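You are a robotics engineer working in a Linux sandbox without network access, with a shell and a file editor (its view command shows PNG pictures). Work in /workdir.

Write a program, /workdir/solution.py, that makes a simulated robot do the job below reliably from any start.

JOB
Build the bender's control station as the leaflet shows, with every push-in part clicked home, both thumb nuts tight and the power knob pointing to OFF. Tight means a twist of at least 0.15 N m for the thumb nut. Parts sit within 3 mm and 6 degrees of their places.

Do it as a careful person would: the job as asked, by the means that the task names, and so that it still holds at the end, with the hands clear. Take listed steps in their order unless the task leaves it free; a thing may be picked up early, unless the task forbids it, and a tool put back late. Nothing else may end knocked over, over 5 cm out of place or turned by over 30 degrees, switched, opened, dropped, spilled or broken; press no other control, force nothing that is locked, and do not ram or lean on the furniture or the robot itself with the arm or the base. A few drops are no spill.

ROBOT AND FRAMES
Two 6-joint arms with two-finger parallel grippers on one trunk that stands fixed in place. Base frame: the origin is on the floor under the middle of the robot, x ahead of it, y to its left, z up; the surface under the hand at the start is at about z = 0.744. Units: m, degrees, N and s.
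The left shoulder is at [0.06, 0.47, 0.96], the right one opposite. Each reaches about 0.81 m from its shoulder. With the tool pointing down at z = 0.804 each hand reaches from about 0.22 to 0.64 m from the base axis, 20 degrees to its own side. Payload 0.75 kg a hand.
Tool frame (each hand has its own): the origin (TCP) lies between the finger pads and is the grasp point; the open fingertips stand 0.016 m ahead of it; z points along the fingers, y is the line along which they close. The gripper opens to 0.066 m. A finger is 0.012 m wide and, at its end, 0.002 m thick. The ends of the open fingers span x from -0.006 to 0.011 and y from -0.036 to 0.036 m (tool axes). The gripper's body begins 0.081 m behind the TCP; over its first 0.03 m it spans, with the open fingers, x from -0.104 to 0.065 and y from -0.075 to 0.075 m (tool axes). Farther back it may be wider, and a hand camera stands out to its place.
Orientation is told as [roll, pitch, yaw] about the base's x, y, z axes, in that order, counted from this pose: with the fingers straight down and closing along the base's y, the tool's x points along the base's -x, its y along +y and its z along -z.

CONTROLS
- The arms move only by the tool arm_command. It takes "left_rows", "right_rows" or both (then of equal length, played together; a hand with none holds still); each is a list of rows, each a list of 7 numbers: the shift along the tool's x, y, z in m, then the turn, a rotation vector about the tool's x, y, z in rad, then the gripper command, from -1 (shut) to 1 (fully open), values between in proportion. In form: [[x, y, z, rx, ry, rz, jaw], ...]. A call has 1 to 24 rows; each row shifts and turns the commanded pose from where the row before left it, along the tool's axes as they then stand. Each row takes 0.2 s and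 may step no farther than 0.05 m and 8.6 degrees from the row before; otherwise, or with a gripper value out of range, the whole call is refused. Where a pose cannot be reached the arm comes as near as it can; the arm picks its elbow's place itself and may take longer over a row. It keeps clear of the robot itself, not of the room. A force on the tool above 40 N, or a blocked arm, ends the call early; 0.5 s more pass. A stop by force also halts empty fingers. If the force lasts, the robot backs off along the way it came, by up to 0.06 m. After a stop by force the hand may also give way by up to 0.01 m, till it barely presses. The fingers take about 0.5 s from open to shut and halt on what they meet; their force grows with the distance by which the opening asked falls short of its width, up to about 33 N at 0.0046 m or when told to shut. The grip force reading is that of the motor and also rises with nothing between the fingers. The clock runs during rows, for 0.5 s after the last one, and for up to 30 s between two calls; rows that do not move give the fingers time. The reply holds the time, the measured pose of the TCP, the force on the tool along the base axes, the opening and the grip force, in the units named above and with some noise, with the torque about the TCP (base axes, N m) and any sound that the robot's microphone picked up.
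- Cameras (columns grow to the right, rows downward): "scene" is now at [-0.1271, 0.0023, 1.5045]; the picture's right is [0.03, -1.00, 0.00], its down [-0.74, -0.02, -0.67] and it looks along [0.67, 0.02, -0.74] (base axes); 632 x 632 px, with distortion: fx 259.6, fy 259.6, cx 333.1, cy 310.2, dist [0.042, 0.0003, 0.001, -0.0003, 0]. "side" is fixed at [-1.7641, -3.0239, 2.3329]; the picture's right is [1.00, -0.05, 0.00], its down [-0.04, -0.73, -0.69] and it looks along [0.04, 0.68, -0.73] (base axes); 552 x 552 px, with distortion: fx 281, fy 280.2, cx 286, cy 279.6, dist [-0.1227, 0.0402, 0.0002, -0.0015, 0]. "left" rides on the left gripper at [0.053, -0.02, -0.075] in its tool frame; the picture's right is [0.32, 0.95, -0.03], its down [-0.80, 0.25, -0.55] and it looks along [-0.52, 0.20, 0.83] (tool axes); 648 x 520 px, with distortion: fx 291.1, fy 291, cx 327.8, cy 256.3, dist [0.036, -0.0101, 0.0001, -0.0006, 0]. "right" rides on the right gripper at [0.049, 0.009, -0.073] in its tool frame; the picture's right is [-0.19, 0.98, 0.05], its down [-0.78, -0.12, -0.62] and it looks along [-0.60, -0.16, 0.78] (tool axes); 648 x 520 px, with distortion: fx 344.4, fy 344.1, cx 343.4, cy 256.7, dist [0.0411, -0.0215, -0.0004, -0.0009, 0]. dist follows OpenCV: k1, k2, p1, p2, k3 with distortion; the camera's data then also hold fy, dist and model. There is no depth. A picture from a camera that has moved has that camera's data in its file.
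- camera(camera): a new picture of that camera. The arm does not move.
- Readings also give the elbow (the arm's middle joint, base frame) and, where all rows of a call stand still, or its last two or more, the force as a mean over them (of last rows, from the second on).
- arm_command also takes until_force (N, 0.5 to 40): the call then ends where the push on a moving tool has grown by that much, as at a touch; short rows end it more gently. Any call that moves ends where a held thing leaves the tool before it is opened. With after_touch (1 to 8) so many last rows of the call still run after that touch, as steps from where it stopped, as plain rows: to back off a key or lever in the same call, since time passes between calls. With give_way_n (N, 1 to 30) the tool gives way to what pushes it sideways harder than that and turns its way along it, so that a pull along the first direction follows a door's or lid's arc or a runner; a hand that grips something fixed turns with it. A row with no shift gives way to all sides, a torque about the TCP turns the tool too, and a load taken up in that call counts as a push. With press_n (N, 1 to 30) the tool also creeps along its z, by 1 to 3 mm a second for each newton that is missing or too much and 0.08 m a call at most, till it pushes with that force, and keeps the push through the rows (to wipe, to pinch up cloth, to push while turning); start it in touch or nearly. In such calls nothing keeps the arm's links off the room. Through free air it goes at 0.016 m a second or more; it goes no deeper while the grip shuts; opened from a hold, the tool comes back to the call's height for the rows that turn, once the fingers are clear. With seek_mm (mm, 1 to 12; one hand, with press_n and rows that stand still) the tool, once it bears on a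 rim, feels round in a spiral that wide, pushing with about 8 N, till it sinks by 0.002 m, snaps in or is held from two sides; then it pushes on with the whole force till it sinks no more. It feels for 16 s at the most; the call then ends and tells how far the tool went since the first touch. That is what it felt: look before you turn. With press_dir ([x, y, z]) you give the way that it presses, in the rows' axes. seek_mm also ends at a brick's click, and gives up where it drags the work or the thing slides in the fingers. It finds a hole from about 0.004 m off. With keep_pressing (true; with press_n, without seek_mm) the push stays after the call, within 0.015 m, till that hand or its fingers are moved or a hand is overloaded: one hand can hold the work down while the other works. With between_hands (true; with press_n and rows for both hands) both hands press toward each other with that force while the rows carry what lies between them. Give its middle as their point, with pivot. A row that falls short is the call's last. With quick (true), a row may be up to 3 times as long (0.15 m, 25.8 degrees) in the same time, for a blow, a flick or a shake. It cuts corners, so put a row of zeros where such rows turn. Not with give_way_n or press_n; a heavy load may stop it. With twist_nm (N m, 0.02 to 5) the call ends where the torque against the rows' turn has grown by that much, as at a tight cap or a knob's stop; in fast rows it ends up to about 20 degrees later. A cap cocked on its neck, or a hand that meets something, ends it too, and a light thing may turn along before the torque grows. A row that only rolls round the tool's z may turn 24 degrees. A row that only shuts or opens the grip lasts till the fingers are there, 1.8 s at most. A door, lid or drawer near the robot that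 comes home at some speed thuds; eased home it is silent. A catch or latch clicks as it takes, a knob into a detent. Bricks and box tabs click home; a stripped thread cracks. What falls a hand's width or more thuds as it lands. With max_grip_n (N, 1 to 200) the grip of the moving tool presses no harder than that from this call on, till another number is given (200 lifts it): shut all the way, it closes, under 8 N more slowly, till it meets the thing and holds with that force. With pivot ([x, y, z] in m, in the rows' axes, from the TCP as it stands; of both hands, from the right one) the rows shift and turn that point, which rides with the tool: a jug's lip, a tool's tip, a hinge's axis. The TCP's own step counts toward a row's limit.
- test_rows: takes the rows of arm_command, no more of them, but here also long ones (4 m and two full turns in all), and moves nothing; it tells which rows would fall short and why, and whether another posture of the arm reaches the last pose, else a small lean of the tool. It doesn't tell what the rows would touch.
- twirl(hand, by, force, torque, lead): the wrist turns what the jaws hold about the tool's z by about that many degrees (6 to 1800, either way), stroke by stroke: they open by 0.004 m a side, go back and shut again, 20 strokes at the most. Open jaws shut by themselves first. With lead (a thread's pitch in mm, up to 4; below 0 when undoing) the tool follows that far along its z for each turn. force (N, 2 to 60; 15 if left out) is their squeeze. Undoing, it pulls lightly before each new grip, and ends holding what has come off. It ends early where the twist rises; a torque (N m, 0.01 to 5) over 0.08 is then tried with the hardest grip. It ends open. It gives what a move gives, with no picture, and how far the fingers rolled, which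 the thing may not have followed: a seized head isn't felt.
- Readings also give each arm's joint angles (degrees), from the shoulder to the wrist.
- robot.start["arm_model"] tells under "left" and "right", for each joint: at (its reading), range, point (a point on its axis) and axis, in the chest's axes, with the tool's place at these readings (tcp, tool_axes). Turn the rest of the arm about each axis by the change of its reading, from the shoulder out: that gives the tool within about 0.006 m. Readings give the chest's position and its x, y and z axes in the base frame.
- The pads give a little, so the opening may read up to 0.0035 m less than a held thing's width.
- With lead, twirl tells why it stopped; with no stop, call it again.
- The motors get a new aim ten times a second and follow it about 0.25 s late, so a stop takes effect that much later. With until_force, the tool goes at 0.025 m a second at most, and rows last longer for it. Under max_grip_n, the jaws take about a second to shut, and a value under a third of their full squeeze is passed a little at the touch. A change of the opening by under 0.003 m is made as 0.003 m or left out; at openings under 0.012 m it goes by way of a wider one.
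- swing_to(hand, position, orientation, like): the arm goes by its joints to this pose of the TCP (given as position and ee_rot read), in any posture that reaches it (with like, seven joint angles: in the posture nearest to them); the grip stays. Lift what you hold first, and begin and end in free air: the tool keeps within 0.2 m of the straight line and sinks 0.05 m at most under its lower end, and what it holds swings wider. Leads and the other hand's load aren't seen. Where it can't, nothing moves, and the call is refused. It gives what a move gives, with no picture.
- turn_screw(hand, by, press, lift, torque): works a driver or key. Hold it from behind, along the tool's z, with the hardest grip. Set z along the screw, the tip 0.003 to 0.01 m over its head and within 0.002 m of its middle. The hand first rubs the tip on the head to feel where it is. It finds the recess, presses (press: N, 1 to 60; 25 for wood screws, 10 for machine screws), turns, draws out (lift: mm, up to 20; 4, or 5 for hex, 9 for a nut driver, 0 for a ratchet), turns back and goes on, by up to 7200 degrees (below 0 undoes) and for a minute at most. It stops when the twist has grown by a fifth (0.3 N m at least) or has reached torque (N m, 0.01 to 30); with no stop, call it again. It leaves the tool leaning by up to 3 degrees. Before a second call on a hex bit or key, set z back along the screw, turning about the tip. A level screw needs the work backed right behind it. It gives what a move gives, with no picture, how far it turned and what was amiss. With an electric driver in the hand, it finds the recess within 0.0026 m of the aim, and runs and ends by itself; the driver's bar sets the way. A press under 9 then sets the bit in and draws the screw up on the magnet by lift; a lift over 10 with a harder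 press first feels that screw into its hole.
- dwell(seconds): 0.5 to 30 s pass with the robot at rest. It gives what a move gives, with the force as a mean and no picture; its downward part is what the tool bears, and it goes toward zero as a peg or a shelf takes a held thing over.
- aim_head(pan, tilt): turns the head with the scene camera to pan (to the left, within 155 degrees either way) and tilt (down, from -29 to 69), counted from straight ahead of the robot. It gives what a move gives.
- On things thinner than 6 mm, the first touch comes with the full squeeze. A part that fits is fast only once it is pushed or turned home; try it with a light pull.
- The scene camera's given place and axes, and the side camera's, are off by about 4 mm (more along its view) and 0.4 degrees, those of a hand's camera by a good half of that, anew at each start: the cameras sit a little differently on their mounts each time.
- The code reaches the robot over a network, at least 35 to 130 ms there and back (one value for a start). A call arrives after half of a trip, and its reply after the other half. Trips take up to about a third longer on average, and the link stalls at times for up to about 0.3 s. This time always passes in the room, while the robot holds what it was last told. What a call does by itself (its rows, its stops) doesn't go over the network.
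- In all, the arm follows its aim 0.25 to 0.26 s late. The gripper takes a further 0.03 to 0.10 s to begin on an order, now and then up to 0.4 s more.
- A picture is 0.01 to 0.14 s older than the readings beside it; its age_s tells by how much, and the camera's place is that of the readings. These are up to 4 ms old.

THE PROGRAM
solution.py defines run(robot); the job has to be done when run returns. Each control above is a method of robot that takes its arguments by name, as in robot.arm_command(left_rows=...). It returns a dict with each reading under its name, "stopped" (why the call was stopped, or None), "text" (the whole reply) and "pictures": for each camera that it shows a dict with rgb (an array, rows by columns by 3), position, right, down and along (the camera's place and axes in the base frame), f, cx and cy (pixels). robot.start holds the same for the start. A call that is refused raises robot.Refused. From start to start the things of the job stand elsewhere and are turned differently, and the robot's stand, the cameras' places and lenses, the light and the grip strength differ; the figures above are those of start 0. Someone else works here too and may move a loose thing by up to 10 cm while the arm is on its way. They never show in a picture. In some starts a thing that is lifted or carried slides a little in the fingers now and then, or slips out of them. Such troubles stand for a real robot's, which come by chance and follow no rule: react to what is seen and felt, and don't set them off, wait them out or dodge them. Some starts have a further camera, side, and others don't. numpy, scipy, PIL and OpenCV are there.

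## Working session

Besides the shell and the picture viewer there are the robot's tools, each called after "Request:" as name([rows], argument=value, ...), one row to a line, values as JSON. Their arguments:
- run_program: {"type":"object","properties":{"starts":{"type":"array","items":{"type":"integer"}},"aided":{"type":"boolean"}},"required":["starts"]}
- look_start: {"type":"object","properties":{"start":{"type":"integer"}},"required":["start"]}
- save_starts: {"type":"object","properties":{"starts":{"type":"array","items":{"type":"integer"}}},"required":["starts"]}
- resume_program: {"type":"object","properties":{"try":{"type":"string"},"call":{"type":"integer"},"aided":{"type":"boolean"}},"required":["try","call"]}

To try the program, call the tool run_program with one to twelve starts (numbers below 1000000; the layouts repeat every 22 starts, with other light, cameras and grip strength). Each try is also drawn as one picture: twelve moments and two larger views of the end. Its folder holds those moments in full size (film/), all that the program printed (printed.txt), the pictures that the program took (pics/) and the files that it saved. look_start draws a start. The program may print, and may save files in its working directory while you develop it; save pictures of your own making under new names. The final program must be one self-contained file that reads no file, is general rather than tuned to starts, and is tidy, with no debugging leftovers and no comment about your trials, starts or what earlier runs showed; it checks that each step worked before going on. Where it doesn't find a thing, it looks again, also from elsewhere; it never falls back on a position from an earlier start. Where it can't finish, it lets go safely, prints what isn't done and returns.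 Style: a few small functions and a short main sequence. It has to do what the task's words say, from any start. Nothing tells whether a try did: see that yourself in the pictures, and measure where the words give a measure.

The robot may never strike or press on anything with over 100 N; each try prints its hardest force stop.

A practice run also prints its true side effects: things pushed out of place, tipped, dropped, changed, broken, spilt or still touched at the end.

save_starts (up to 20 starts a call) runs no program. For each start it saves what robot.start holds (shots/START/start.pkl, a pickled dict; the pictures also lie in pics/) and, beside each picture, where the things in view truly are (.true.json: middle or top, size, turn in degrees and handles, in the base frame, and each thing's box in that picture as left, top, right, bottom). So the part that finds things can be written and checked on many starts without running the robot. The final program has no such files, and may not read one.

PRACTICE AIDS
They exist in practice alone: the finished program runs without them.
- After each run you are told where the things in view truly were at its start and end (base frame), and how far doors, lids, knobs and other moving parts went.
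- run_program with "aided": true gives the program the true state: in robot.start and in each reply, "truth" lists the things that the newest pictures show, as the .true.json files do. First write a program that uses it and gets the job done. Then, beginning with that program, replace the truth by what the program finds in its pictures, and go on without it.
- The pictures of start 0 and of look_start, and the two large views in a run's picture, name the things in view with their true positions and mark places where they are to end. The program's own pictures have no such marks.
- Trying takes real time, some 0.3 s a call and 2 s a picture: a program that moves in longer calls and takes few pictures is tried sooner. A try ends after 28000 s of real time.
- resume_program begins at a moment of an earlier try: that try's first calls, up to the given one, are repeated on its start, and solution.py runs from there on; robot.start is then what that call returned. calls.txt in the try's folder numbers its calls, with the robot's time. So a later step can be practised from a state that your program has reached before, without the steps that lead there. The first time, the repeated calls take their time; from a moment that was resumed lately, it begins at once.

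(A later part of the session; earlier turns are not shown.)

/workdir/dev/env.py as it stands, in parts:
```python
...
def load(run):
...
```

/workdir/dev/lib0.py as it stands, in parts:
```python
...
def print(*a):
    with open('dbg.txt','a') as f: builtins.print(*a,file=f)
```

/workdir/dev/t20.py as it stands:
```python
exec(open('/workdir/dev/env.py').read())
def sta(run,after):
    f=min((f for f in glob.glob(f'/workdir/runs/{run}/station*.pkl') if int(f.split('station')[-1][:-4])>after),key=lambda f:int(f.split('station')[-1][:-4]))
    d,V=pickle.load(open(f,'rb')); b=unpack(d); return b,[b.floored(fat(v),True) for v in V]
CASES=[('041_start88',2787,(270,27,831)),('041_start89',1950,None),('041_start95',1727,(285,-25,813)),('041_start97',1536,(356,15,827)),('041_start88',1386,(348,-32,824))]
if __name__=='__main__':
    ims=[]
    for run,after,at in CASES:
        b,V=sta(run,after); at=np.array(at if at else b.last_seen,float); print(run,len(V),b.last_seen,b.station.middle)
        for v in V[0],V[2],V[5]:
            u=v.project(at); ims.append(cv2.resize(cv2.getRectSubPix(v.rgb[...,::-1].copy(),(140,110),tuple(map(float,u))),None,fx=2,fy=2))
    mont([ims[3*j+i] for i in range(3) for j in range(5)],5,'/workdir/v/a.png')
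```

```bash
cd /workdir; cat src/p3_vis.py; cat src/dbg.py; cat dev/story.sh dev/rng.sh dev/env.py
```

```text
# ---------------------------------------------------------------- fitting shapes to pictures

PAD, TABLE = 80, 744.0
# How far a fit may stray from its guess, along and about the three axes.
ANYWHERE, LEVEL, ON_TABLE = (20, 20, 20, 0.1, 0.1, 0.1), (5, 5, 0.4, 0.003, 0.003, 0.1), (10, 10, 0.01, 1e-4, 1e-4, 0.1)
HELD_FAST, SLID = (0.7, 0.4, 0.03, 1e-3, 1e-3, 0.015), (2, 0.4, 1.5, 0.004, 0.004, 0.015)
NEARLY, EXACTLY = (1.5, 1.5, 1.5, 0.004, 0.004, 0.004), (0.15, 0.15, 0.03, 1e-3, 1e-3, 1e-3)
PROPPED = (1.5, 1.5, 1.5, 0.1, 0.1, 0.1)


def on_table(points):
    return (abs(points[..., 0] - 535) < 365) & (abs(points[..., 1]) < 600)


class View:
    """One picture, with its camera's place, and the floor on which things are looked for in it."""

    level, floor = TABLE, staticmethod(on_table)

    def __init__(self, picture):
        self.rgb, self.lens = picture["rgb"], np.array(picture["dist"], float)
        self.focal, self.centre = np.array([picture["f"], picture["fy"]]), np.array([picture["cx"], picture["cy"]])
        axes = Rotation.from_matrix(np.transpose([picture["right"], picture["down"], picture["along"]]))
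        self.told = self.camera = pose(axes.as_matrix(), np.multiply(picture["position"], 1000))
        self.clear = np.zeros(self.rgb.shape[:2], np.uint8)
        self.clear[3:-3, 3:-3] = 1

    def project(self, points):
        p = apply(inv(self.camera), points)
        x, y = (p[..., k] / np.maximum(p[..., 2], 5) for k in (0, 1))
        k1, k2, p1, p2, _ = self.lens
        r2 = np.minimum(x * x + y * y, 2.2)
        radial = 1 + k1 * r2 + k2 * r2 * r2
        return np.stack([x * radial + 2 * p1 * x * y + p2 * (r2 + 2 * x * x),
                         y * radial + 2 * p2 * x * y + p1 * (r2 + 2 * y * y)], -1) * self.focal + self.centre

    def rays(self, pixels):
        matrix = np.array([[self.focal[0], 0, self.centre[0]], [0, self.focal[1], self.centre[1]], [0, 0, 1]])
        xy = cv2.undistortPoints(np.array(pixels, float).reshape(-1, 1, 2), matrix, self.lens)[:, 0]
        return unit(np.c_[xy, np.ones(len(xy))]) @ self.camera[:3, :3].T

    def cast(self, pixels, z):
        """Where the pixels' rays meet the height z."""
        rays = self.rays(pixels)
        return self.camera[:3, 3] + rays * (z - self.camera[2, 3]) / np.minimum(rays[:, 2:], -1e-3)

    def paint(self, mask, solids, value=1, rim=0):
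        for solid in solids:
            outline = cv2.convexHull((self.project(solid).clip(-9e3, 9e3) * 16).astype(np.int32))
            cv2.fillConvexPoly(mask, outline, value, shift=4)
            if rim:
                cv2.polylines(mask, [outline], True, value, 2 * rim, shift=4)
        return mask

    def without(self, solids):
        """The same view, blind where the solids are."""
        view = copy(self)
        view.image, view.hues, view.edge_maps = self.image, self.hues, self.edge_maps
        view.clear = self.paint(self.clear.copy(), solids, 0, rim=2)
        return view

    def shows(self, pixels):
        x, y = np.moveaxis(pixels.round().clip(0, np.subtract(self.clear.shape[::-1], 1)).astype(int), -1, 0)
        return self.clear[y, x] > 0

    def edges(self, shape, T, scale, most=2000):
        """The edge points in view, their pixels, normals in the picture and weights, and their share of all."""
        index = shape.visible((inv(T) @ self.camera)[:3, 3] / scale, most)
        shown = self.shows(self.project(apply(T, shape.points[index] * scale)))
        index = index[shown]
        points = shape.points[index] * scale
        pixels = self.project(apply(T, points))
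        run = self.project(apply(T, points + shape.runs[index] * 0.1)) - pixels
        return points, pixels, unit(run)[:, ::-1] * [-1, 1], np.minimum(norm(run, axis=1) * 10 / 3, 1), len(index) / max(len(shown), 1)

    def profiles(self, pixels, normals, reach):
        """Offsets along the normals, and how the picture changes there."""
        steps, total = np.arange(-reach - 1, reach + 1.1, 0.5), 0
        for aside in (-1, 0, 1):
            at = ((pixels + aside * normals[:, ::-1] * [1, -1])[:, None] + steps[:, None] * normals[:, None]).astype(np.float32)
            total = total + cv2.remap(self.image, at, None, cv2.INTER_CUBIC, borderMode=cv2.BORDER_REPLICATE) / 3
        return steps[1:-1], total[:, 2:] - total[:, :-2]

    def outline(self, shape, T, scale):
        """A window of the picture, and in it the masks of the shape and of a band round it."""
        solids = [apply(T, solid * scale) for solid in shape.solids]
        pixels = self.project(np.vstack(solids))
        (x0, y0), (x1, y1) = np.clip([pixels.min(0) - 6, pixels.max(0) + 7], 0, self.clear.shape[::-1]).astype(int)
        window = np.s_[min(y0, y1 - 1) if y1 else 0:max(y1, 1), min(x0, x1 - 1) if x1 else 0:max(x1, 1)]
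        inside = self.paint(np.zeros_like(self.clear), solids)[window]
        band = cv2.dilate(inside, np.ones((9, 9))) - inside
        return window, inside * self.clear[window], band * self.clear[window]

    def contrast(self, kind, T, scale):
        """How much more of the kind's hue there is in its outline than round it."""
        window, inside, band = self.outline(kind.shape, T, scale)
        weights = inside / (inside.sum() + 1) - band / (band.sum() + 1)
        return max((self.hues[kind.hue][window] * weights).sum(), 0.6 * (self.hues["any"][window] * weights).sum())

    @cached_property
    def image(self):
        return cv2.GaussianBlur(np.sqrt(self.rgb.astype(np.float32) + 10) * 22, (0, 0), 0.7)

    @cached_property
    def edge_maps(self):
        """How strong the edges are, for eight directions."""
        gx, gy = cv2.Sobel(self.image, -1, 1, 0) / 8, cv2.Sobel(self.image, -1, 0, 1) / 8
        xx, xy, yy = (gx * gx).sum(2), (gx * gy).sum(2), (gy * gy).sum(2)
        strength = (xx + yy) / (xx + yy + 36 + cv2.GaussianBlur(xx + yy, (0, 0), 2))
        angle = np.arctan2(2 * xy, xx - yy) / 2
        return [np.pad(cv2.GaussianBlur(strength * (np.cos(angle - k * np.pi / 8) ** 6 - 0.15), (0, 0), 1.2) * self.clear, PAD)
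                for k in range(8)]

    @cached_property
    def hues(self):
        """For each hue, how far each pixel has it; the floor's colour is the yardstick."""
        light = 2 * np.log(self.image)
        small = cv2.blur(light, (8, 8))[4::8, 4::8]
        pixels = np.indices(small.shape[:2]).reshape(2, -1).T[:, ::-1] * 8 + 4
        bare = (self.floor(self.cast(pixels, self.level)) & self.shows(pixels)).reshape(small.shape[:2])
        usual = np.median(small[bare] if bare.any() else small[0], 0)
        bare = np.float32(bare & ((small - usual).std(2) < 0.06) & (abs(small - usual).max(2) < 0.7))
        ground = (cv2.GaussianBlur(small * bare[..., None], (0, 0), 5) + 1e-3 * usual) / (cv2.GaussianBlur(bare, (0, 0), 5) + 1e-3)[..., None]
        red, green, blue = np.moveaxis(light - cv2.resize(ground, light.shape[1::-1]), 2, 0)
        greenish, warm = ramp(np.minimum(green - red + 0.05, green - blue), 0.13, 0.28), ramp(red - blue, 0.38, 0.62)
        reddish, dim = ramp(red - 2 * green + blue, 0.2, 0.5), ramp(-green, 0.35, 0.7)
        untinted, plain = ramp(red - blue, 0.08, 0.18), (1 - greenish) * (1 - ramp(red - blue, 0.45, 0.7))
        bright = np.maximum(ramp(green, 0.2, 0.4), ramp(np.float32(self.rgb[..., 0]), 230, 242) * ramp(red, 0.06, 0.15))
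        shadow = ramp(blue - red, -0.1, 0.05) * (self.floor is on_table)
        return {"green": greenish, "red": warm * reddish, "amber": warm * (1 - reddish), "any": np.max([untinted, dim, greenish], 0),
                "white": plain * (1 - dim) * np.maximum(untinted, bright), "black": plain * dim * (1 - shadow)}


def ramp(value, low, high):
    return np.clip((value - low) / (high - low), 0, 1)


def nearest_peaks(steps, slope, blur):
    """For each profile the offset of the likeliest edge, and a weight from 0 to 1."""
    a, b, c = slope[:, :-2], slope[:, 1:-1], slope[:, 2:]
    offset = steps[1:-1] + 0.25 * np.clip((a - c) / (a - 2 * b + c - 1e-6), -1, 1)
    weight = ((b > a) & (b >= c)) * b * b / (b * b + 100) * np.exp(-0.5 * (offset / blur) ** 2)
    best = np.arange(len(b)), weight.argmax(1)
    return offset[best], weight[best]


def refine(view, shape, T, scale, blurs=(3, 3, 2, 2, 1.5, 1.5, 1, 1, 1), doubt=ANYWHERE, frame=np.eye(4)):
    """Pulls the shape's edges onto the picture's: the pose, the share of edges found, and its information."""
    axes = np.kron(np.eye(2), (inv(frame) @ T)[:3, :3])
    first, hold = T, axes.T @ np.diag(np.power(doubt, -2.0)) @ axes
    for blur in blurs:
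        points, pixels, normals, length, _ = view.edges(shape, T, scale)
        if len(points) < 12:
            return first, 0, hold
        steps, slope = view.profiles(pixels, normals, int(2.5 * blur + 1))
        offset, found = nearest_peaks(steps, norm(slope, axis=2), blur)
        J = ((view.project(apply(T @ nudge(np.eye(6) * 1e-4), points)) - pixels) * normals).sum(2) / 1e-4
        weighted = J * found * length / blur**2
        information = weighted @ J.T + hold
        T = T @ nudge(np.linalg.solve(information, weighted @ offset + hold @ twist(inv(T) @ first)))
    return T, found @ length / length.sum(), information


def slide(view, kind, poses, scale, reach, level=True):
    """Slides each pose's outline over the picture, on its level or round the camera; gives the best spots, best first."""
    hue, size, results = np.pad(view.hues[kind.hue], PAD), 2 * reach + 1, []
    for T in poses:
        _, pixels, normals, length, share = view.edges(kind.shape, T, scale, 200)
        if share < 0.08:
            continue
        (rows, columns), inside, band = view.outline(kind.shape, T, scale)
        patch = hue[rows.start + PAD - reach:rows.stop + PAD + reach, columns.start + PAD - reach:columns.stop + PAD + reach]
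        votes = 0.3 * cv2.matchTemplate(patch, np.float32(inside / (inside.sum() + 1) - band / (band.sum() + 1)), cv2.TM_CCORR)
        bins = np.round(np.arctan2(normals[:, 1], normals[:, 0]) * 8 / np.pi).astype(int) % 8
        for (x, y), k, weight in zip((pixels.round().astype(int) + PAD - reach).tolist(), bins, (length / length.sum()).tolist()):
            votes += weight * view.edge_maps[k][y:y + size, x:x + size]
        middle, eye = apply(T, kind.shape.middle * scale), view.camera[:3, 3]
        move = np.array(np.unravel_index(votes.argmax(), votes.shape))[::-1] - reach
        ray = view.rays(view.project(middle) + move)[0]
        along = pose(at=eye + ray * (middle[2] - eye[2]) / min(ray[2], -1e-3) - middle)
        around = nudge(np.r_[eye, np.cross(unit(middle - eye), ray)]) @ pose(at=-eye)
        results.append((votes.max() * min(share + 0.2, 1), (along if level else around) @ T))
    return [T for _, T in sorted(results, key=lambda r: -r[0])]


def spot(view, kind):
    """Searches the head camera's whole picture for a big thing: its pose, its scale and how well it fits."""
    poses = [flat(x, y, TABLE, yaw * DEG) for x in range(320, 900, 130) for y in range(-455, 500, 130) for yaw in range(-170, 0, 10)]
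    poses, fits = [T for T in slide(view, kind, poses, 1.02, 30) if on_table(T[:3, 3])][:10], []
    for scale in np.arange(0.9, 1.16, 0.05):
        for T in slide(view, kind, [T @ turn(Z, yaw * DEG) for T in poses for yaw in (-4, 0, 4)], scale, 12)[:3]:
            T, score, _ = refine(view, kind.shape, T, scale, (2, 1.5, 1, 1), ON_TABLE)
            fits.append((T, scale, score + view.contrast(kind, T, scale) / 2))
    return max(fits, key=lambda fit: fit[2])


def variants(view, T, count):
    """Poses like T, a little nearer or farther and a little turned."""
    spread = range(-count, count + 1)
    return [pose(at=(T - view.camera)[:3, 3] * 0.033 * far) @ T @ turn(Z, 3 * DEG * yaw) for far in spread for yaw in spread]


def locate(view, kind, T, scale, reach, doubt=ANYWHERE):
    """Fits a big thing that is within about reach pixels of where it is expected."""
    near = [T]
    if reach > 20:
        rough = [guess for level in (True, False) for guess in slide(view, kind, variants(view, T, reach // 20), scale, reach, level)[:1]]
        near = [variant for guess in rough for variant in variants(view, guess, reach // 25)]
    guesses = [T] + slide(view, kind, near, scale, min(reach, 12))[:4]
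    return max((refine(view, kind.shape, T, scale, (4, 3, 3, 3, 2, 2, 2, 1.5, 1.5, 1, 1, 1), doubt) for T in guesses), key=lambda fit: fit[1])


def match(view, kind, T, scale, reach):
    """Fits a part that lies on the view's floor within reach pixels of T: its pose and how well it fits."""
    doubt, share = (ON_TABLE, 0.5) if view.floor is on_table else (PROPPED, 0.25)
    for T in slide(view, kind, [T], scale, reach):
        T, score, _ = refine(view, kind.shape, T, scale, (2, 1.5, 1, 1), doubt)
        return T, (1 - share) * score + share * view.contrast(kind, T, scale)
    return T, 0


def blobs(view, hue):
    """The places over the floor where the picture has a patch of the hue that could be a part."""
    mask = cv2.morphologyEx(np.uint8(view.hues[hue] * view.clear > 0.6), cv2.MORPH_OPEN, np.ones((5, 5)))
    depth, places = cv2.distanceTransform(cv2.morphologyEx(mask, cv2.MORPH_CLOSE, np.ones((7, 7))), cv2.DIST_L2, 3), []
    while depth.max() > 4:
        row, column = np.unravel_index(depth.argmax(), depth.shape)
        at = view.cast((column, row), view.level + 15)[0]
        grain = norm(at - view.camera[:3, 3]) / view.focal[0]
        if view.floor(at) and grain < 1.2 and 3.5 < depth.max() * grain < 30:
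            places.append(at)
        cv2.circle(depth, (int(column), int(row)), int(max(26 / grain, 2 * depth.max())), 0, -1)
    return places


def finger_offset(view, tool, opening):
    """How far the camera sits from its told place on the hand, from where it sees the fingers."""
    share = np.linspace(0, 1, 14)[:, None, None]
    points, ahead = (on_fingers(FINGER_EDGES[:, 0] * (1 - s) + FINGER_EDGES[:, 1] * s, opening).reshape(-1, 3)
                     for s in (share, share + 1e-3))
    outward, offset = np.repeat([[-1, 1], [1, -1]], len(points) // 2, 0), np.zeros(3)
    for reach in (36, 30, 20, 12, 8, 5, 3, 3):
        pixels = view.project(apply(tool, points - offset))
        normals = unit(view.project(apply(tool, ahead - offset)) - pixels)[:, ::-1] * outward
        steps, slope = view.profiles(pixels, normals, reach)
        miss, weight = nearest_peaks(steps, slope.mean(2).clip(0) / 5, reach)
        J = ((view.project(apply(tool, points - offset - 0.01 * np.eye(3)[:, None])) - pixels) * normals).sum(2) / 0.01
        step = np.zeros(3)
        for _ in range(5):
            weighted = J * weight * view.shows(pixels) / (1 + ((miss - step @ J) * 6 / reach) ** 2)
            step = np.linalg.solve(weighted @ J.T + np.eye(3) / 6, weighted @ miss - offset / 6)
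        offset += step
    return offset


# ---- development only
import pickle, time, os, sys, traceback
np.set_printoptions(precision=2, suppress=True, linewidth=220)
LOG = []
def dbg(*a):
    with open('dbg.txt', 'a') as f: print(f'[{Spy.n}]', *a, file=f)
class Spy:
    n = 0
    def __init__(s, robot): s.r = robot; s.start = robot.start; s.Refused = robot.Refused; s.truth = robot.start.get('truth')
    def __getattr__(s, name):
        def call(**k):
            r = getattr(s.r, name)(**k); Spy.n += 1; s.last = r
            if r.get('truth'): s.truth = r['truth']
            if name != 'camera':
                for l in r['text'].split('\n'):
                    if not l.startswith(('time', 'left_', 'right_', 'chest', 'head', 'left joints', 'right joints', 'stops so far')): dbg('   >>', l)
            return r
        return call
def true_pose(t): return flat(t['centre'][0] * 1e3, t['centre'][1] * 1e3, t['foot_top_z'][0] * 1e3, t['yaw'] * DEG)
def draw(v, items, k=2, crop=None):
    im = cv2.resize(v.rgb[..., ::-1], None, fx=k, fy=k, interpolation=cv2.INTER_CUBIC); U = []
    for sh, T, sc in items:
        u = v.edges(sh, T, sc)[1]; U.append(u)
        for p in u: cv2.circle(im, tuple(((p + .5) * k - .5).round().astype(int).tolist()), 0 if k < 3 else 1, (255, 0, 255), -1)
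    if crop:
        c = (v.project(apply(items[0][1], items[0][0].corners.mean(0))) * k).astype(int); im = cv2.getRectSubPix(im, (crop, crop), (float(c[0]) + .5, float(c[1]) + .5))
    return im
def tw(T): v = twist(T); return np.r_[v[:3], v[3:] / DEG].round(2)
def off(A, B): return np.r_[A[:3, 3] - B[:3, 3], twist(A @ inv(B))[3:] / DEG].round(2)
def slim(v):
    import copy
    v = copy.copy(v); v.__dict__.pop('image', 0); v.__dict__.pop('hues',0); v.__dict__.pop('floor',0); v.__dict__.pop('edge_maps',0); v.clear = v.clear.copy()
    if hasattr(v, 'arm'): v.side = v.arm.side; v.arm = None
    return v.__dict__
def fat(d):
    v = View.__new__(View); v.__dict__.update(d); v.__dict__.pop('image', 0); return v

RESUME = None
def snap(name, v, items, kind=None, guess=None):
    cv2.imwrite('d%04d_%s.jpg' % (Spy.n, name), draw(v, items, 1.5)[:560])
    d = slim(v); d['rgb'] = cv2.imencode('.png', d['rgb'])[1]; d['clear'] = cv2.imencode('.png', d['clear'])[1]
    pickle.dump((d, kind, guess, items[0][1], items[0][2]), open('e%04d_%s.pkl' % (Spy.n, name), 'wb'))
def unsnap(path):
    d, *rest = pickle.load(open(path, 'rb')); d['rgb'] = cv2.imdecode(d['rgb'], -1); d['clear'] = cv2.imdecode(d['clear'], -1); return fat(d), *rest
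def final_look(b):
    ims = [v.rgb[:340, ::, ::-1] for a in b.arms if (v := b.look_at(a, b.station.middle + (0, 0, 30), 200, 20, -20 * HANDED[a.side] * 2))]
    if ims: cv2.imwrite('end.jpg', np.hstack(ims))
    import resource; dbg('END cpu %.0f' % time.process_time(), 'MB', resource.getrusage(0).ru_maxrss // 1024)
def pack(b):
    th = lambda t: (t.kind.name, t.pose, t.scale, [(k.name, at) for k, at in t.fitted]); every = b.big + b.loose
    return dict(n=Spy.n, arms=[{k: v for k, v in a.__dict__.items() if k not in ('robot', 'leaflet')} for a in b.arms], cal=dict(table=b.cal.table, scale=b.cal.scale, places=b.cal.places), sight=[b.cal.sightings[a] for a in b.arms],
        things=[th(t) for t in every], out=[b.arms.index(a) for a in b.out], station=every.index(b.station), astray=[every.index(t) for t in b.astray],
        rest={k: v for k, v in b.__dict__.items() if k in ('reserved', 'cleared', 'last_seen')}, hold=b.hold and (b.arms.index(b.hold.arm), every.index(b.hold.thing), {k: v for k, v in b.hold.__dict__.items() if k not in ('bench', 'arm', 'thing')}))
def unpack(d, robot=None):
    K = {k.name: k for k in PARTS + [LEAFLET_KIND, COVER_KIND, BASE_KIND]}
    def th(x): t = Thing(K[x[0]], x[1], x[2]); t.fitted = [(K[f[0]], f[1] if len(f) == 2 else f[1][:3, 3] / x[2]) for f in x[3]]; return t
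    b = Bench.__new__(Bench); b.robot = robot; b.arms = []
    for s in d['arms']: a = Arm.__new__(Arm); a.__dict__.update(s); a.robot = robot; b.arms.append(a)
    b.cal = Calibration(b.arms); b.cal.__dict__.update(d['cal']); b.cal.sightings = dict(zip(b.arms, d['sight'])); every = [th(x) for x in d['things']]
    b.leaflet, b.cover, b.base = b.big = every[:3]; b.loose = every[3:]; b.out = [b.arms[i] for i in d['out']]; b.station = every[d['station']]; b.astray = [every[i] for i in d['astray']]; b.__dict__.update(d['rest']); b.hold = None; b.shunned = []
    for a in b.arms: a.leaflet = b.leaflet
    if d['hold']: h = b.hold = Hold.__new__(Hold); h.bench, h.arm, h.thing = b, b.arms[d['hold'][0]], every[d['hold'][1]]; h.__dict__.update(d['hold'][2])
    return b
def checkpoint(b, name, *a): pickle.dump(pack(b), open('c%d.pkl' % Spy.n, 'wb')); dbg('=====', name, *[getattr(x, 'name', x) for x in a], 'cpu %.0f' % time.process_time())
def keep(name, b, views): pickle.dump((pack(b), [slim(v) for v in views]), open('%s%d.pkl' % (name, Spy.n), 'wb'))
def restore(robot, path, steps):
    d = pickle.load(open('/workdir/runs/' + path + '.pkl', 'rb')); b = unpack(d, robot); Spy.n = d['n']
    del steps[:len(b.base.fitted) + len(b.cover.fitted) + (b.station is b.cover)]
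    return b
#!/bin/bash
# story.sh run [n]: from each test drop / trouble to the next snap
awk '/TEST DROP|TROUBLE/{on=1} /heard: (snap|pop)|= tighten/{if(on)print "   OK " $1; on=0} on&&/TEST DROP|TROUBLE|cand|LIFT|stopped in|gripped/' /workdir/runs/$1/dbg.txt | grep -v "False$" | sed 's/  */ /g; s/ lean \([0-9]*\).*/ l\1/; s/\(gripped [^[]*\).*/\1/; s/is not where it was/lost/; s/contact block/blk/; s/button cap/cap/; s/TROUBLE the/!/; s/\. / /g; s/ True//' | cut -c1-70 | uniq | head -${2:-40} | tr '\n' ';' | sed 's/\[[0-9]*\] TEST/\n&/g'; echo
#!/bin/bash
# rng.sh run from to [exclude]
awk -F'[][]' -v a=$2 -v b=$3 '$2+0>=a && $2+0<=b' /workdir/runs/$1/dbg.txt | grep -v "${4:-XXXX}" | sed 's/  */ /g' | cut -c1-150
import glob,sys
sys.path.insert(0,'/workdir/dev')
for f in sorted(glob.glob('/workdir/src/p?_*.py'))+['/workdir/src/dbg.py']: exec(compile(open(f).read(),f,'exec'))
from mont import mont
def load(run):
    D=pickle.load(open(f'/workdir/runs/{run}/D.pkl','rb')); arms=[]
    for s in D['arms']:
        a=Arm.__new__(Arm); a.__dict__.update(s); arms.append(a)
    cal=Calibration(arms); cal.__dict__.update(D['cal']); cal.sightings=dict(zip(arms,D['sight']))
    b=Bench.__new__(Bench); b.arms=arms; b.cal=cal
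    b.leaflet,b.cover,b.base=[Thing(k,*x) for k,x in zip((LEAFLET_KIND,COVER_KIND,BASE_KIND),D['big'])]
    views=[]
    for tag,d,tr in D['data']:
        v=fat(d); v.tag=tag; v.truth=tr
        if tag!='scene':
            v.arm=a=arms[v.side=='right']; v.camera0=v.camera; v.tool=true_tool(a.side,a.errors,v.q); v.camera=v.tool@nudge(a.errors[12:])@a.mount
        views.append(v)
    return b,views,D['tr']
KIND={k.name:k for k in PARTS}; KIND['plug-in relay']=KIND['relay']
RUNS=[f'029_start{s}' for s in (45,48,50,51,56,57,58)]
def true_things(b,V):
    tr=[]
    for v in V: tr+=[t for t in v.truth if 'centre' in t and all(t['centre']!=u['centre'] for u in tr)]
    M=b.base.pose@inv([true_pose(t) for t in tr if 'station base' in t['name']][0])
    return [Thing(KIND[t['name']],M@true_pose(t)@shift(y=-KIND[t['name']].shape.middle[1]),b.cal.scale) for t in tr if 'station' not in t['name']]
```

```bash
cd /workdir; cat src/p2_shapes.py | sed -n 50,181p
```

```text
        return hidden

    def visible(self, eye, most):
        front1, front2 = (((eye - self.points) * n).sum(1) > 0 for n in (self.n1, self.n2))
        index = np.flatnonzero((front1 != front2) | (self.sharp & front1))
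        index = index[::len(index) // most + 1]
        return index[~self.hides(eye, self.points[index])]


STUDS = [(-100, 32), (100, 32)]
SOCKETS = ([(x, 31, 27.9, 31.9, 18.8, 18.8) for x in (-60, -18)] + [(x, 31, 14.8, 33.8, 8.7, 23.6) for x in (19, 45, 71)]
           + [(x, -26, 22, 30, 12.7, 18.8) for x in (-22.5, 22.5, 67.5)])
COLLARS = [(x, -22) for x in (-22.5, 22.5, 67.5)]
BASE = Shape([box(240, 120, 0, 4), np.r_[box(232.8, 112.8, 4, 9.2), rect(229, 109, 11)], box(29.2, 29.2, 11, 38.1, -67.5, -24)]
             + [box(w, d, 11, 17.9, x, y) for x, y, w, d, _, _ in SOCKETS]
             + [rod(d, low, high, *at) for at in STUDS for d, low, high in ((11.8, 11, 62.2), (5, 62.2, 73))],
             [rect(w, d, 17.9, x, y) for x, y, _, _, w, d in SOCKETS])
COVER = Shape([box(240, 120, 0, 60), box(23.7, 23.7, 60, 70.7, -67.5, -22), rod(30.1, 60, 62.2, 0, 34), rod(16.8, 62.2, 66.9, 0, 34)]
              + [rod(28.5, 60, 70.8, *at) for at in COLLARS],
              [rect(169.7, 39.8, 60, 0, 35.9), rect(8.7, 14.6, 70.7, -67.5, -22), ring(10.5, 66.9, 0, 34)]
              + [ring(6.7, 60, *at, n=16) for at in STUDS] + [ring(20.6, 70.8, *at) for at in COLLARS])
LEAFLET = Shape([apply(turn(X, 58 * DEG), box(406, 292, -2, 0, 0, 146))], step=5)
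LEAFLET_ROOM = [box(430, 200 - y, 0, 2 * y + 20, 0, 95 + y / 2) for y in range(0, 120, 10)]
SURROUNDINGS = [box(175, 1400, 0, 845, 87.5), box(150, 1400, 0, 915, 75), box(1100, 100, 0, 1100, 550, 710)]
FINGER_EDGES = np.array([[(16.03, 17.75, -20.11), (9.1, 2.6, 14.3)], [(7.9, -0.4, 15.3), (1.6, -0.43, 15.3)],
                         [(-1.6, -0.13, 12.2), (-14.58, 3.46, -23.72)]])
FINGER = np.array([(9, -0.4, 15.6), (-0.5, -0.4, 15.6), (9, 2, 15.8), (-0.5, 2, 15.8),
                   (22, 6, -50), (22, 31, -50), (-28, 7, -60), (-28, 35, -60)])


def on_fingers(points, opening):
    """Points of one finger, on each of the two."""
    return np.stack([(points + [0, opening / 2, 0]) * [1, side, 1] for side in (1, -1)])


RELAY = Shape([box(17.6, 17.6, 0, 8), box(26.6, 21.8, 8, 12), box(26.5, 21.7, 12, 41.7)], step=1.5)
FUSE = Shape([box(7, 23, 0, 8.4), box(12.8, 27.7, 8.4, 30.6)], step=1.5)
BLOCK = Shape([box(11, 18, 0, 8.2), box(15.3, 27.3, 8.2, 31.3), box(5.3, 7.6, 31.3, 37.7)], step=1.5)
CAP = Shape([rod(17, 0, 11.3), np.r_[rod(22.6, 11.3, 20.1), ring(20.2, 22.2)]], [ring(20.2, 22.2)], step=1.5)
STOP = Shape([rod(17.2, 0, 11.5), rod(24, 11.5, 17.2), np.r_[rod(34.6, 17.2, 26.2), ring(23, 32)]], step=1.5)
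LENS = Shape([np.r_[rod(26, 0, 19), ring(20, 23.3)]], [ring(20, 23.3)], step=1.5)
BULB = Shape([rod(9.4, 0, 9), np.r_[rod(12.5, 9, 18.2), ring(8.5, 21)]], [ring(8.5, 21)], step=1.5)
POINTER = np.array([(x, y, z) for x, y in ((6, -15.6), (-6, -15.6), (-6, 8.8), (0, 18.8), (6, 8.8)) for z in (16.5, 29.4)])
KNOB = Shape([box(8, 14, 0, 11.5), rod(27.9, 11.5, 16.5), POINTER], [rect(2.7, 15, 29.4, 0, 10.1)], step=1.5)
NUT = Shape([rod(14, 0, 5.2), rod(24, 5.2, 16.1)], [ring(6.6, 16.1, n=16)], step=1.5)


def finger_points():
    tip, root = FINGER[[[0, 1], [2, 3]]], FINGER[[[4, 6], [5, 7]]]
    edges = tip + np.multiply.outer(np.linspace(0, 1, 13) ** 1.6, root - tip)
    return np.linspace(edges[:, :, 0], edges[:, :, 1], 5).reshape(-1, 3)


def body_points(mount):
    """Points on the gripper's body with its cameras, and on the room that they sweep as the hand draws back."""
    rail, bracket, camera = (grid.reshape(3, -1).T for grid in (
        np.mgrid[-35:35:5j, -100:100:13j, -72:-90:2j], np.mgrid[-104:35:9j, -45:45:6j, -81:-130:2j], np.mgrid[-13:13:3j, -13:13:3j, -22:1:2j]))
    return np.vstack([np.r_[rail, bracket, apply(mount, camera)] - (0, 0, back) for back in (0, 25, 50)])


def centred(tools, points):
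    """The tool poses, moved so that the points lie midway between the fingers, and the widths of the points."""
    across = apply(inv(tools), points)[..., 1]
    return tools @ shift(y=(across.min(1) + across.max(1)) / 2), np.ptp(across, axis=1)


FINGER_POINTS, ASKEW = finger_points(), 60


class Kind:
    """A kind of thing: how it looks, where and from which sides it is gripped, and where it goes."""

    def __init__(self, name, shape, hue, grip=None, turns=24, seats=(), rim=0, sides=range(0, 360, 15)):
        self.name, self.shape, self.hue, self.grip = name, shape, hue, np.array(grip)
        self.sides, self.turns, self.seats, self.rim = np.array(sides) * DEG, turns, seats, rim

    @cached_property
    def rests(self):
        """The ways in which it can lie, upright first."""
        weights = [ConvexHull(solid).volume for solid in self.shape.solids]
        corners = self.shape.corners - np.average([solid.mean(0) for solid in self.shape.solids], 0, weights)
        rests = [np.eye(4), turn(X, np.pi)]
        for quarter in range(max(4 // self.turns, 1)):
            rolled = turn(X, np.arange(181) * DEG) @ turn(Z, quarter * np.pi / 2)
            height = -apply(rolled, corners)[..., 2].min(1)
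            rests += [rolled[k] for k in range(45, 131) if height[k] <= height[k - 9:k + 10].min()]
        return rests

    def lying(self, rest, yaw, at, scale):
        """Its pose when it rests on the level of at, with its middle over that point."""
        turned = turn(Z, yaw) @ rest
        x, y, _ = apply(turned, self.shape.middle * scale)
        return pose(at=at) @ shift(-x, -y, -apply(turned, self.shape.corners * scale)[:, 2].min()) @ turned

    def alike(self, T):
        """The poses that cannot be told from T."""
        return T @ turn(Z, np.arange(self.turns) * 2 * np.pi / self.turns)

    @cache
    def grasps(self, arm, scale):
        """The tool's poses in the thing's frame, side by side; the widths gripped; how poor each hold is."""
        holds = np.array([(-4, 10, 0), (0, 10, 2), (1.5, 10, 5), (-4, 13.5, 8), (1.5, 14.5, 30)])
        side, lean, hold = (a.ravel() for a in np.meshgrid(self.sides, np.arange(-24, 24) * 7.5 * DEG, range(5), indexing="ij"))
        raised, depth, poor = holds[hold].T
        across = np.where((lean == 0) & (self.shape is NUT), 0.5, 4)
        tools = pose(at=self.grip * scale) @ flat(0, 0, raised, side) @ turn(Y, -lean) @ DOWN @ shift(-across, 0, -depth)
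        handle = max(k for k, planes in enumerate(self.shape.planes) if (planes @ np.r_[self.grip, 1]).max() < 0)
        tools, widths = centred(tools, self.shape.solids[handle] * scale)
        for k in range(len(tools)):
            points = apply(tools[k], np.r_[on_fingers(FINGER_POINTS, widths[k] + 4).reshape(-1, 3), arm.body]) / scale
            points = points[(abs(points - self.shape.middle) < np.ptp(self.shape.corners, axis=0) / 2 + 2).all(1)]
            if any(((points @ p[:, :3].T + p[:, 3]).max(1) < 1.5).any() for j, p in enumerate(self.shape.planes) if j != handle):
                poor[k] = np.inf
        askew = np.ptp(self.shape.planes[handle][:, :3] @ tools[:, :3, 1].T, axis=0) < 1.98
        return tools, widths, poor + ASKEW * askew


LEAFLET_KIND = Kind("leaflet", LEAFLET, "any")
BASE_KIND = Kind("base", BASE, "any", (-67.5, -24, 30), 1)
COVER_KIND = Kind("cover", COVER, "any", (22.5, -22, 67.5), 1, [(0, 0, 5.5)], 10.5, (30, 45, 60, 210, 225, 240))
NUT_KIND = Kind("thumb nut", NUT, "amber", (0, 0, 9.5), 24, [(*at, 60) for at in STUDS], rim=8)
INNER = [Kind("relay", RELAY, "amber", (0, 0, 34), 2, [(x, 31, 10) for x in (-60, -18)], 8),
         Kind("fuse carrier", FUSE, "white", (0, 0, 26), 2, [(x, 31, 10) for x in (19, 45, 71)], 8),
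         Kind("green contact block", BLOCK, "green", (0, 0, 26), 2, [(x, -26, 10) for x in (-22.5, 22.5)], 8),
         Kind("red contact block", BLOCK, "red", (0, 0, 26), 2, [(67.5, -26, 10)], 8)]
OUTER = [Kind("pilot bulb", BULB, "white", (0, 0, 17), 24, [(0, 34, 60)], rim=7),
         Kind("lamp lens", LENS, "amber", (0, 0, 15), 24, [(0, 34, 62.2)], rim=4.8),
         Kind("power knob", KNOB, "black", (0, -2, 24.5), 1, [(-67.5, -22, 59.3)], 11.5),
         Kind("green button cap", CAP, "green", (0, 0, 19.5), 24, [(-22.5, -22, 59.3)], rim=11.5),
         Kind("black button cap", CAP, "black", (0, 0, 19.5), 24, [(22.5, -22, 59.3)], rim=11.5),
         Kind("stop button cap", STOP, "red", (0, 0, 25), 24, [(67.5, -22, 59.3)], rim=11.5)]
PARTS = INNER + [NUT_KIND] + OUTER
```

```bash
cd /workdir; head -45 runs/046_start112/dbg.txt | cut -c1-150; dev/rng.sh 046_start112 1540 1600; grep -n "TROUBLE\|TEST" runs/046_start112/dbg.txt | cut -c1-120 | head -30
```

```text
[0] TEST PLAN stop/carry red contact/rim knob/hover black button/rim
[8] leaflet [ 733.9  -243.14  744.     -0.      0.   -101.35] 1.05 1.07
[8] cover [700.19 172.24 744.    -0.     0.   -99.83] 1.10 1.17
[8] base [ 508.83  -80.75  744.      0.      0.   -113.19] 1.05 1.21
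[11]  measure base right (290, 25, 0, 0) score 0.78 [ 4.72  2.33 -2.12 -0.91 -0.19  3.93] scale 1.031 table 750.0
[14]  measure base right (270, 30, 40, 0) score 0.80 [ 0.93  0.82  1.57 -0.58  0.02 -0.27] scale 1.057 table 742.7
[17]  measure base right (260, 35, -45, -35) score 0.82 [-7.6  -5.9  -9.23 -1.66  1.81 -0.18] scale 1.062 table 746.6
[20]  measure base right (250, 35, 60, 35) score 0.80 [ 0.76  0.23 -0.03  0.26 -0.21  0.01] scale 1.069 table 744.4
[23]  measure base right (250, 35, 0, 35) score 0.83 [ 0.11 -0.96 -0.22 -0.19  0.02 -0.04] scale 1.072 table 743.9
[26]  measure base right (250, 30, -40, 0) score 0.82 [-0.07 -0.03  0.02 -0.01  0.09  0.04] scale 1.073 table 744.1
[30]  measure base right (250, 35, 0, -35) score 0.78 [-0.33 -0.25 -0.1  -0.03  0.01  0.04] scale 1.071 table 745.0
[33]  measure base right (230, 15, 0, 0) score 0.76 [-0.03  0.06  0.1  -0.   -0.02 -0.06] scale 1.071 table 744.9
[38]  measure base left (290, 25, 0, 0) score 0.79 [ 2.97 -0.01  1.47  4.28 -5.96 -5.38] scale 1.071 table 744.8
[41]  measure base left (270, 30, 40, 0) score 0.77 [-0.25  0.79 -0.39  0.01 -0.02 -0.14] scale 1.071 table 745.7
[44]  measure base left (260, 35, -45, -35) score 0.76 [-0.06  2.38 -1.49  0.43  0.13  0.3 ] scale 1.071 table 748.1
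[47]  measure base left (250, 35, 60, 35) score 0.76 [ 0.03 -1.14 -0.02 -0.01  0.02 -0.13] scale 1.073 table 747.1
[50]  measure base left (250, 35, 0, 35) score 0.70 [ 0.21 -0.71 -0.59  0.   -0.25  0.01] scale 1.074 table 746.6
[53]  measure base left (250, 30, -40, 0) score 0.70 [-0.02  0.08 -0.33  0.03 -0.11  0.04] scale 1.075 table 746.5
[56]  measure base left (250, 35, 0, -35) score 0.67 [-0.2   0.13  0.63 -0.04 -0.12  0.05] scale 1.074 table 746.3
[59]  measure base left (230, 15, 0, 0) score 0.75 [-0.3   0.09  0.13  0.09  0.01  0.01] scale 1.074 table 746.5
[62]  measure cover left (230, 0, 0, 0) score 0.48 [ 8.1  -3.51  2.59  0.02 -0.18  0.48] scale 1.074 table 746.5
[65]  measure cover left (220, 5, 70, 20) score 0.49 [ 8.16 -3.78  2.43 -0.01 -0.07  0.41] scale 1.074 table 746.5
[68]  measure cover left (220, 5, -70, -20) score 0.54 [ 8.08 -3.33  2.09 -0.02 -0.25  0.38] scale 1.074 table 746.5
[74]  measure cover right (230, 0, 0, 0) score 0.76 [ 9.73 -4.95  2.28  0.03 -0.18  0.3 ] scale 1.074 table 746.5
[77]  measure cover right (220, 5, -70, -20) score 0.79 [ 0.06 -0.03 -0.48 -0.04 -0.12  0.08] scale 1.074 table 746.6
[77] ===== fit relay (-60, 31, 10) cpu 48
[277] search 61 views ['relay', 'fuse carrier', 'green contact block']
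[277]   cand 0.79 relay [ 436. -458.  769.] tilt 0 7 True
[277]   cand 0.75 relay [ 427. -330.  769.] tilt 0 6 True
[277]   cand 0.74 green contact block [ 641. -310.  767.] tilt 0 6 True
[277]   cand 0.74 red contact block [ 460. -275.  767.] tilt 0 5 True
[277]   cand 0.73 fuse carrier [ 361. -122.  763.] tilt 0 5 True
[277]   cand 0.72 green button cap [ 353. -425.  759.] tilt 0 3 True
[277]   cand 0.72 fuse carrier [ 535. -374.  763.] tilt 0 3 True
[277]   cand 0.72 green contact block [ 370. -293.  767.] tilt 0 4 True
[277]   cand 0.72 thumb nut [455. 215. 755.] tilt 0 6 True
[277]   cand 0.71 lamp lens [468. 274. 759.] tilt 0 4 True
[277]   cand 0.69 fuse carrier [ 459. -391.  763.] tilt 0 6 True
[277]   cand 0.66 black button cap [ 434. -499.  759.] tilt 0 5 True
[277]   cand 0.64 thumb nut [427.  74. 755.] tilt 0 6 True
[277]   cand 0.61 power knob [ 538. -437.  762.] tilt 0 4 True
[277]   cand 0.45 fuse carrier [ 375. -108.  754.] tilt 90 5 False
[277]   cand 0.42 lamp lens [ 584. -334.  759.] tilt 0 4 False
[306] station search
[400] search 89 views ['pilot bulb', 'stop button cap']
[1544] held red contact block 0.76 0.80 [ 0.01 0.01 -0.03] [ 0.26 0.03 -0.26 0.04 0.28 -0.11] 29.0
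[1544] check base 0.68 [-0.09 -0.28 -0.75 -0.18 0.11 -0.13]
[1547] watch 0.65 [ 1.28 -1.97 -1.12 -0.13 0.04 0.16]
[1547] gauge [ 0.37 -0.62 0.01] 2.46
[1551] land 1 [0. 0.43] 4.3 -> [-0.17 0.29] sunk 2.5 -3.5 2.4 [0.5 0.8 2.4]
[1552] press 4 [-0.89 -0.81 4. ] [0.71 0.77 1.95]
[1553] press 8 [-0.74 -0.73 2.39] [-0.19 -0.11 9.97]
[1554] press 12 [-0.58 -0.72 2.3 ] [-0.85 -1.77 16.05]
[1555] >> heard: snap
[1555] press 16 [-0.44 -0.15 1.4 ] [ 0.27 1.23 17.52]
[1558] ===== fit cover (0, 0, 5.5) cpu 364
[1559] DRAG cover [ 649.01 202.21 746.63 -0. -0. -114.52] [] left [ 22.62 -26.06 84.09 19.61 -33.96 57.76]
[1565] check cover 0.46 [-1.5 1.43 -1.15 0.01 -0.21 0.27]
[1565] TROUBLE the cover is not where it was
[1565] ===== fit cover (0, 0, 5.5) cpu 367
[1568] measure cover left (230, 0, 0, 0) score 0.54 [-1.73 1.66 -0.74 0.11 -0.25 0.15] scale 1.075 table 746.1
[1571] measure cover left (220, 5, 70, 20) score 0.54 [-1.98 1.57 -0.62 0. -0.07 0.11] scale 1.075 table 746.1
[1574] measure cover left (220, 5, -70, -20) score 0.53 [-1.93 2.02 -0.94 0.12 -0.17 0.16] scale 1.075 table 746.1
[1580] measure cover right (230, 0, 0, 0) score 0.76 [-1.09 1.31 -0.64 0.07 -0.15 0.07] scale 1.075 table 746.1
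[1583] measure cover right (220, 5, -70, -20) score 0.79 [ 0.29 -0.26 0.01 0.04 -0.13 0.03] scale 1.075 table 746.1
1:[0] TEST PLAN stop/carry red contact/rim knob/hover black button/rim
243:[972] TEST DROP red contact block rim [288. -71. 770.]
244:[976] TROUBLE the red contact block is not where it was
294:[1565] TROUBLE the cover is not where it was
312:[2058] TROUBLE the cover is not where it was
329:[2564] TROUBLE the cover is not where it was
346:[3062] TROUBLE the cover is not where it was
363:[3574] TROUBLE the cover is not where it was
380:[4068] TROUBLE the cover is not where it was
```

View /workdir/runs/046_start112/d1565_check.jpg

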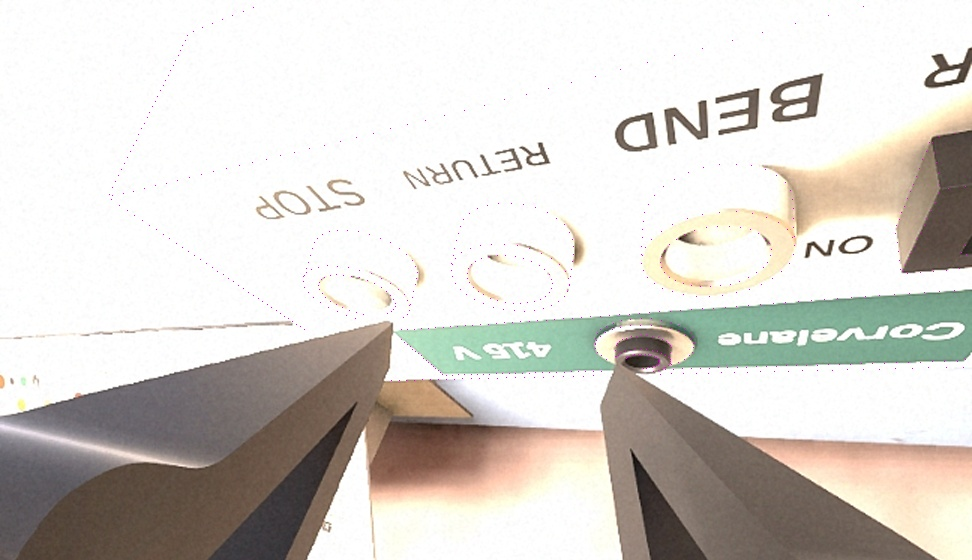

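```bash
cd /workdir; ls runs/046_start112 | grep -v "^[dec][0-9]" | tr '\n' ' '; grep -n "search\|cand" runs/046_start112/dbg.txt | sed -n 18,45p | cut -c1-120; grep -i "bulb\|stop b" runs/046_start112/*.txt | grep -v dbg.txt | cut -c1-300 | head; cat dev/mont.py; cat dev/t21.py
```

```text
anchor.txt calls.txt dbg.txt end.jpg film film.png printed.txt search1007.pkl search1220.pkl search1342.pkl search1440.pkl search1617.pkl search1806.pkl search1932.pkl search2023.pkl search2110.pkl search2305.pkl search2429.pkl search2529.pkl search2616.pkl search277.pkl search2803.pkl search2920.pkl search3027.pkl search3114.pkl search3304.pkl search3426.pkl search3539.pkl search3626.pkl search3820.pkl search3934.pkl search400.pkl search4033.pkl search507.pkl solution.py station1036.pkl station1246.pkl station1368.pkl station1469.pkl station1644.pkl station1835.pkl station1961.pkl station2052.pkl station2136.pkl station2334.pkl station2458.pkl station2558.pkl station2642.pkl station2832.pkl station2949.pkl station3056.pkl station306.pkl station3140.pkl station3333.pkl station3455.pkl station3568.pkl station3653.pkl station3846.pkl station3963.pkl station4062.pkl station429.pkl station536.pkl 44:[306] station search
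45:[400] search 89 views ['pilot bulb', 'stop button cap']
46:[429] station search
47:[507] search 112 views ['pilot bulb', 'stop button cap']
48:[536] station search
246:[1007] search 7 views ['red contact block', 'pilot bulb', 'stop button cap']
247:[1036] station search
248:[1036]   cand 0.61 red contact block [ 288. -107.  767.] tilt 100 6 True
249:[1220] search 63 views ['pilot bulb', 'stop button cap']
250:[1246] station search
251:[1342] search 91 views ['pilot bulb', 'stop button cap']
252:[1368] station search
253:[1440] search 112 views ['pilot bulb', 'stop button cap']
254:[1469] station search
301:[1617] search 10 views ['pilot bulb', 'stop button cap']
302:[1644] station search
303:[1806] search 59 views ['pilot bulb', 'stop button cap']
304:[1806]   cand 0.51 stop button cap [ 572. -326.  763.] tilt 0 5 True
305:[1835] station search
306:[1932] search 87 views ['pilot bulb']
307:[1961] station search
308:[2023] search 105 views ['pilot bulb']
309:[2052] station search
319:[2110] search 10 views ['pilot bulb']
320:[2136] station search
321:[2305] search 61 views ['pilot bulb']
322:[2334] station search
323:[2429] search 88 views ['pilot bulb']
runs/046_start112/printed.txt:Stopped, as the cover is not where it was. Not done: cover, thumb nut, thumb nut, pilot bulb, lamp lens, power knob, green button cap, black button cap, stop button cap
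import sys,cv2,numpy as np,os
def mont(ims,cols,out,scale=1):
    ims=[cv2.resize(i,None,fx=scale,fy=scale,interpolation=cv2.INTER_AREA if scale<1 else cv2.INTER_CUBIC) for i in ims]
    h=max(i.shape[0] for i in ims); w=max(i.shape[1] for i in ims)
    rows=(len(ims)+cols-1)//cols; M=np.zeros((h*rows,w*cols,3),np.uint8)
    for k,i in enumerate(ims): M[k//cols*h:k//cols*h+i.shape[0],k%cols*w:k%cols*w+i.shape[1]]=i
    cv2.imwrite(out,M)
if __name__=='__main__':
    out,cols,scale=sys.argv[1],int(sys.argv[2]),float(sys.argv[3]); ims=[]
    for f in sys.argv[4:]:
        i=cv2.imread(f); cv2.putText(i,os.path.basename(f)[:-4],(5,20),0,0.6,(0,255,255),2); ims.append(i)
    mont(ims,cols,out,scale)
__name__='x'; exec(open('/workdir/dev/t20.py').read())
import copy as _c; copy=_c.copy
CASES=[('041_start88',2787,'knob 270,27,831'),('041_start89',2099,'blk 309,-30,829'),('041_start95',1727,'blk 285,-25,815'),('041_start97',1536,'lens 353,18,827'),('041_start88',1386,'bulb 348,-32,824'),('041_start91',1062,'nut 343,76,819'),('041_start91',1717,'stop 294,-71,828'),('041_start95',825,'g 294,-5,761'),('041_start95',1438,'bulb 348,72,810'),('041_start97',910,'g 305,0,771'),('041_start98',555,'relay 343,26,780'),('041_start93',683,'none'),('041_start90',414,'none'),('041_start88',493,'none')]
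for run,after,tag in CASES[int(sys.argv[1])::2]:
    b,V=sta(run,after); L=[]; dbg=lambda *a:L.append(a); n=len(b.loose); t=time.time()
    b.recognise(V,.52,b.near_seats()); print(tag,'%.0fs'%(time.time()-t),*[(a[0][7:],a[2],a[3]) for a in L[:2]],end=' ')
    if len(b.loose)>n:
        k=b.loose[-1]; c,arm,g,w,st=plan(b,k); T=k.pose@g; print('cost %.0f w %.0f'%(c,w),arm.side,'pad',(apply(T,(4,0,10))-k.middle).round(),'lean %.0f'%(180-tilt_of(T)/DEG),end='')
    print()
if sys.argv[1]=='0':
    b=unpack(pickle.load(open('/workdir/runs/041_start90/c965.pkl','rb'))); goal,_,way,arm,g,w=plan_drag(b,b.cover,nearer_places(b.cover)); print(tw(goal),[p.kind.name for p in way],tw(g@DOWN)); b.cover.pose=goal; print(plan(b,b.cover,b.base.seat((0,0,5.5)))[0])
```

```bash
cd /workdir; grep -h "cand.*\(bulb\|stop\)" runs/043_start90/dbg.txt | head -3; python3 - <<'E'
import json,glob
for f in glob.glob('/workdir/shots/2/pics/*scene*.true.json'):
    d=json.load(open(f)); d=d if isinstance(d,list) else d.get('things',d)
    for t in d: print(t.get('name'), t.get('centre'))
E
```

```text
[295]   cand 0.77 stop button cap [ 570. -328.  762.] tilt 0 5 True
[295]   cand 0.65 pilot bulb [529. 135. 757.] tilt 0 3 True
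control station base [0.515, -0.081, 0.784]
control station cover [0.707, 0.171, 0.783]
plug-in relay [0.436, -0.454, 0.768]
plug-in relay [0.427, -0.327, 0.768]
fuse carrier [0.36, -0.117, 0.762]
fuse carrier [0.534, -0.37, 0.762]
fuse carrier [0.459, -0.387, 0.762]
green contact block [0.37, -0.289, 0.765]
green contact block [0.64, -0.305, 0.765]
red contact block [0.46, -0.271, 0.765]
green button cap [0.353, -0.422, 0.757]
black button cap [0.434, -0.495, 0.757]
stop button cap [0.571, -0.323, 0.762]
power knob [0.538, -0.433, 0.761]
pilot bulb [0.529, 0.138, 0.756]
lamp lens [0.467, 0.276, 0.758]
```

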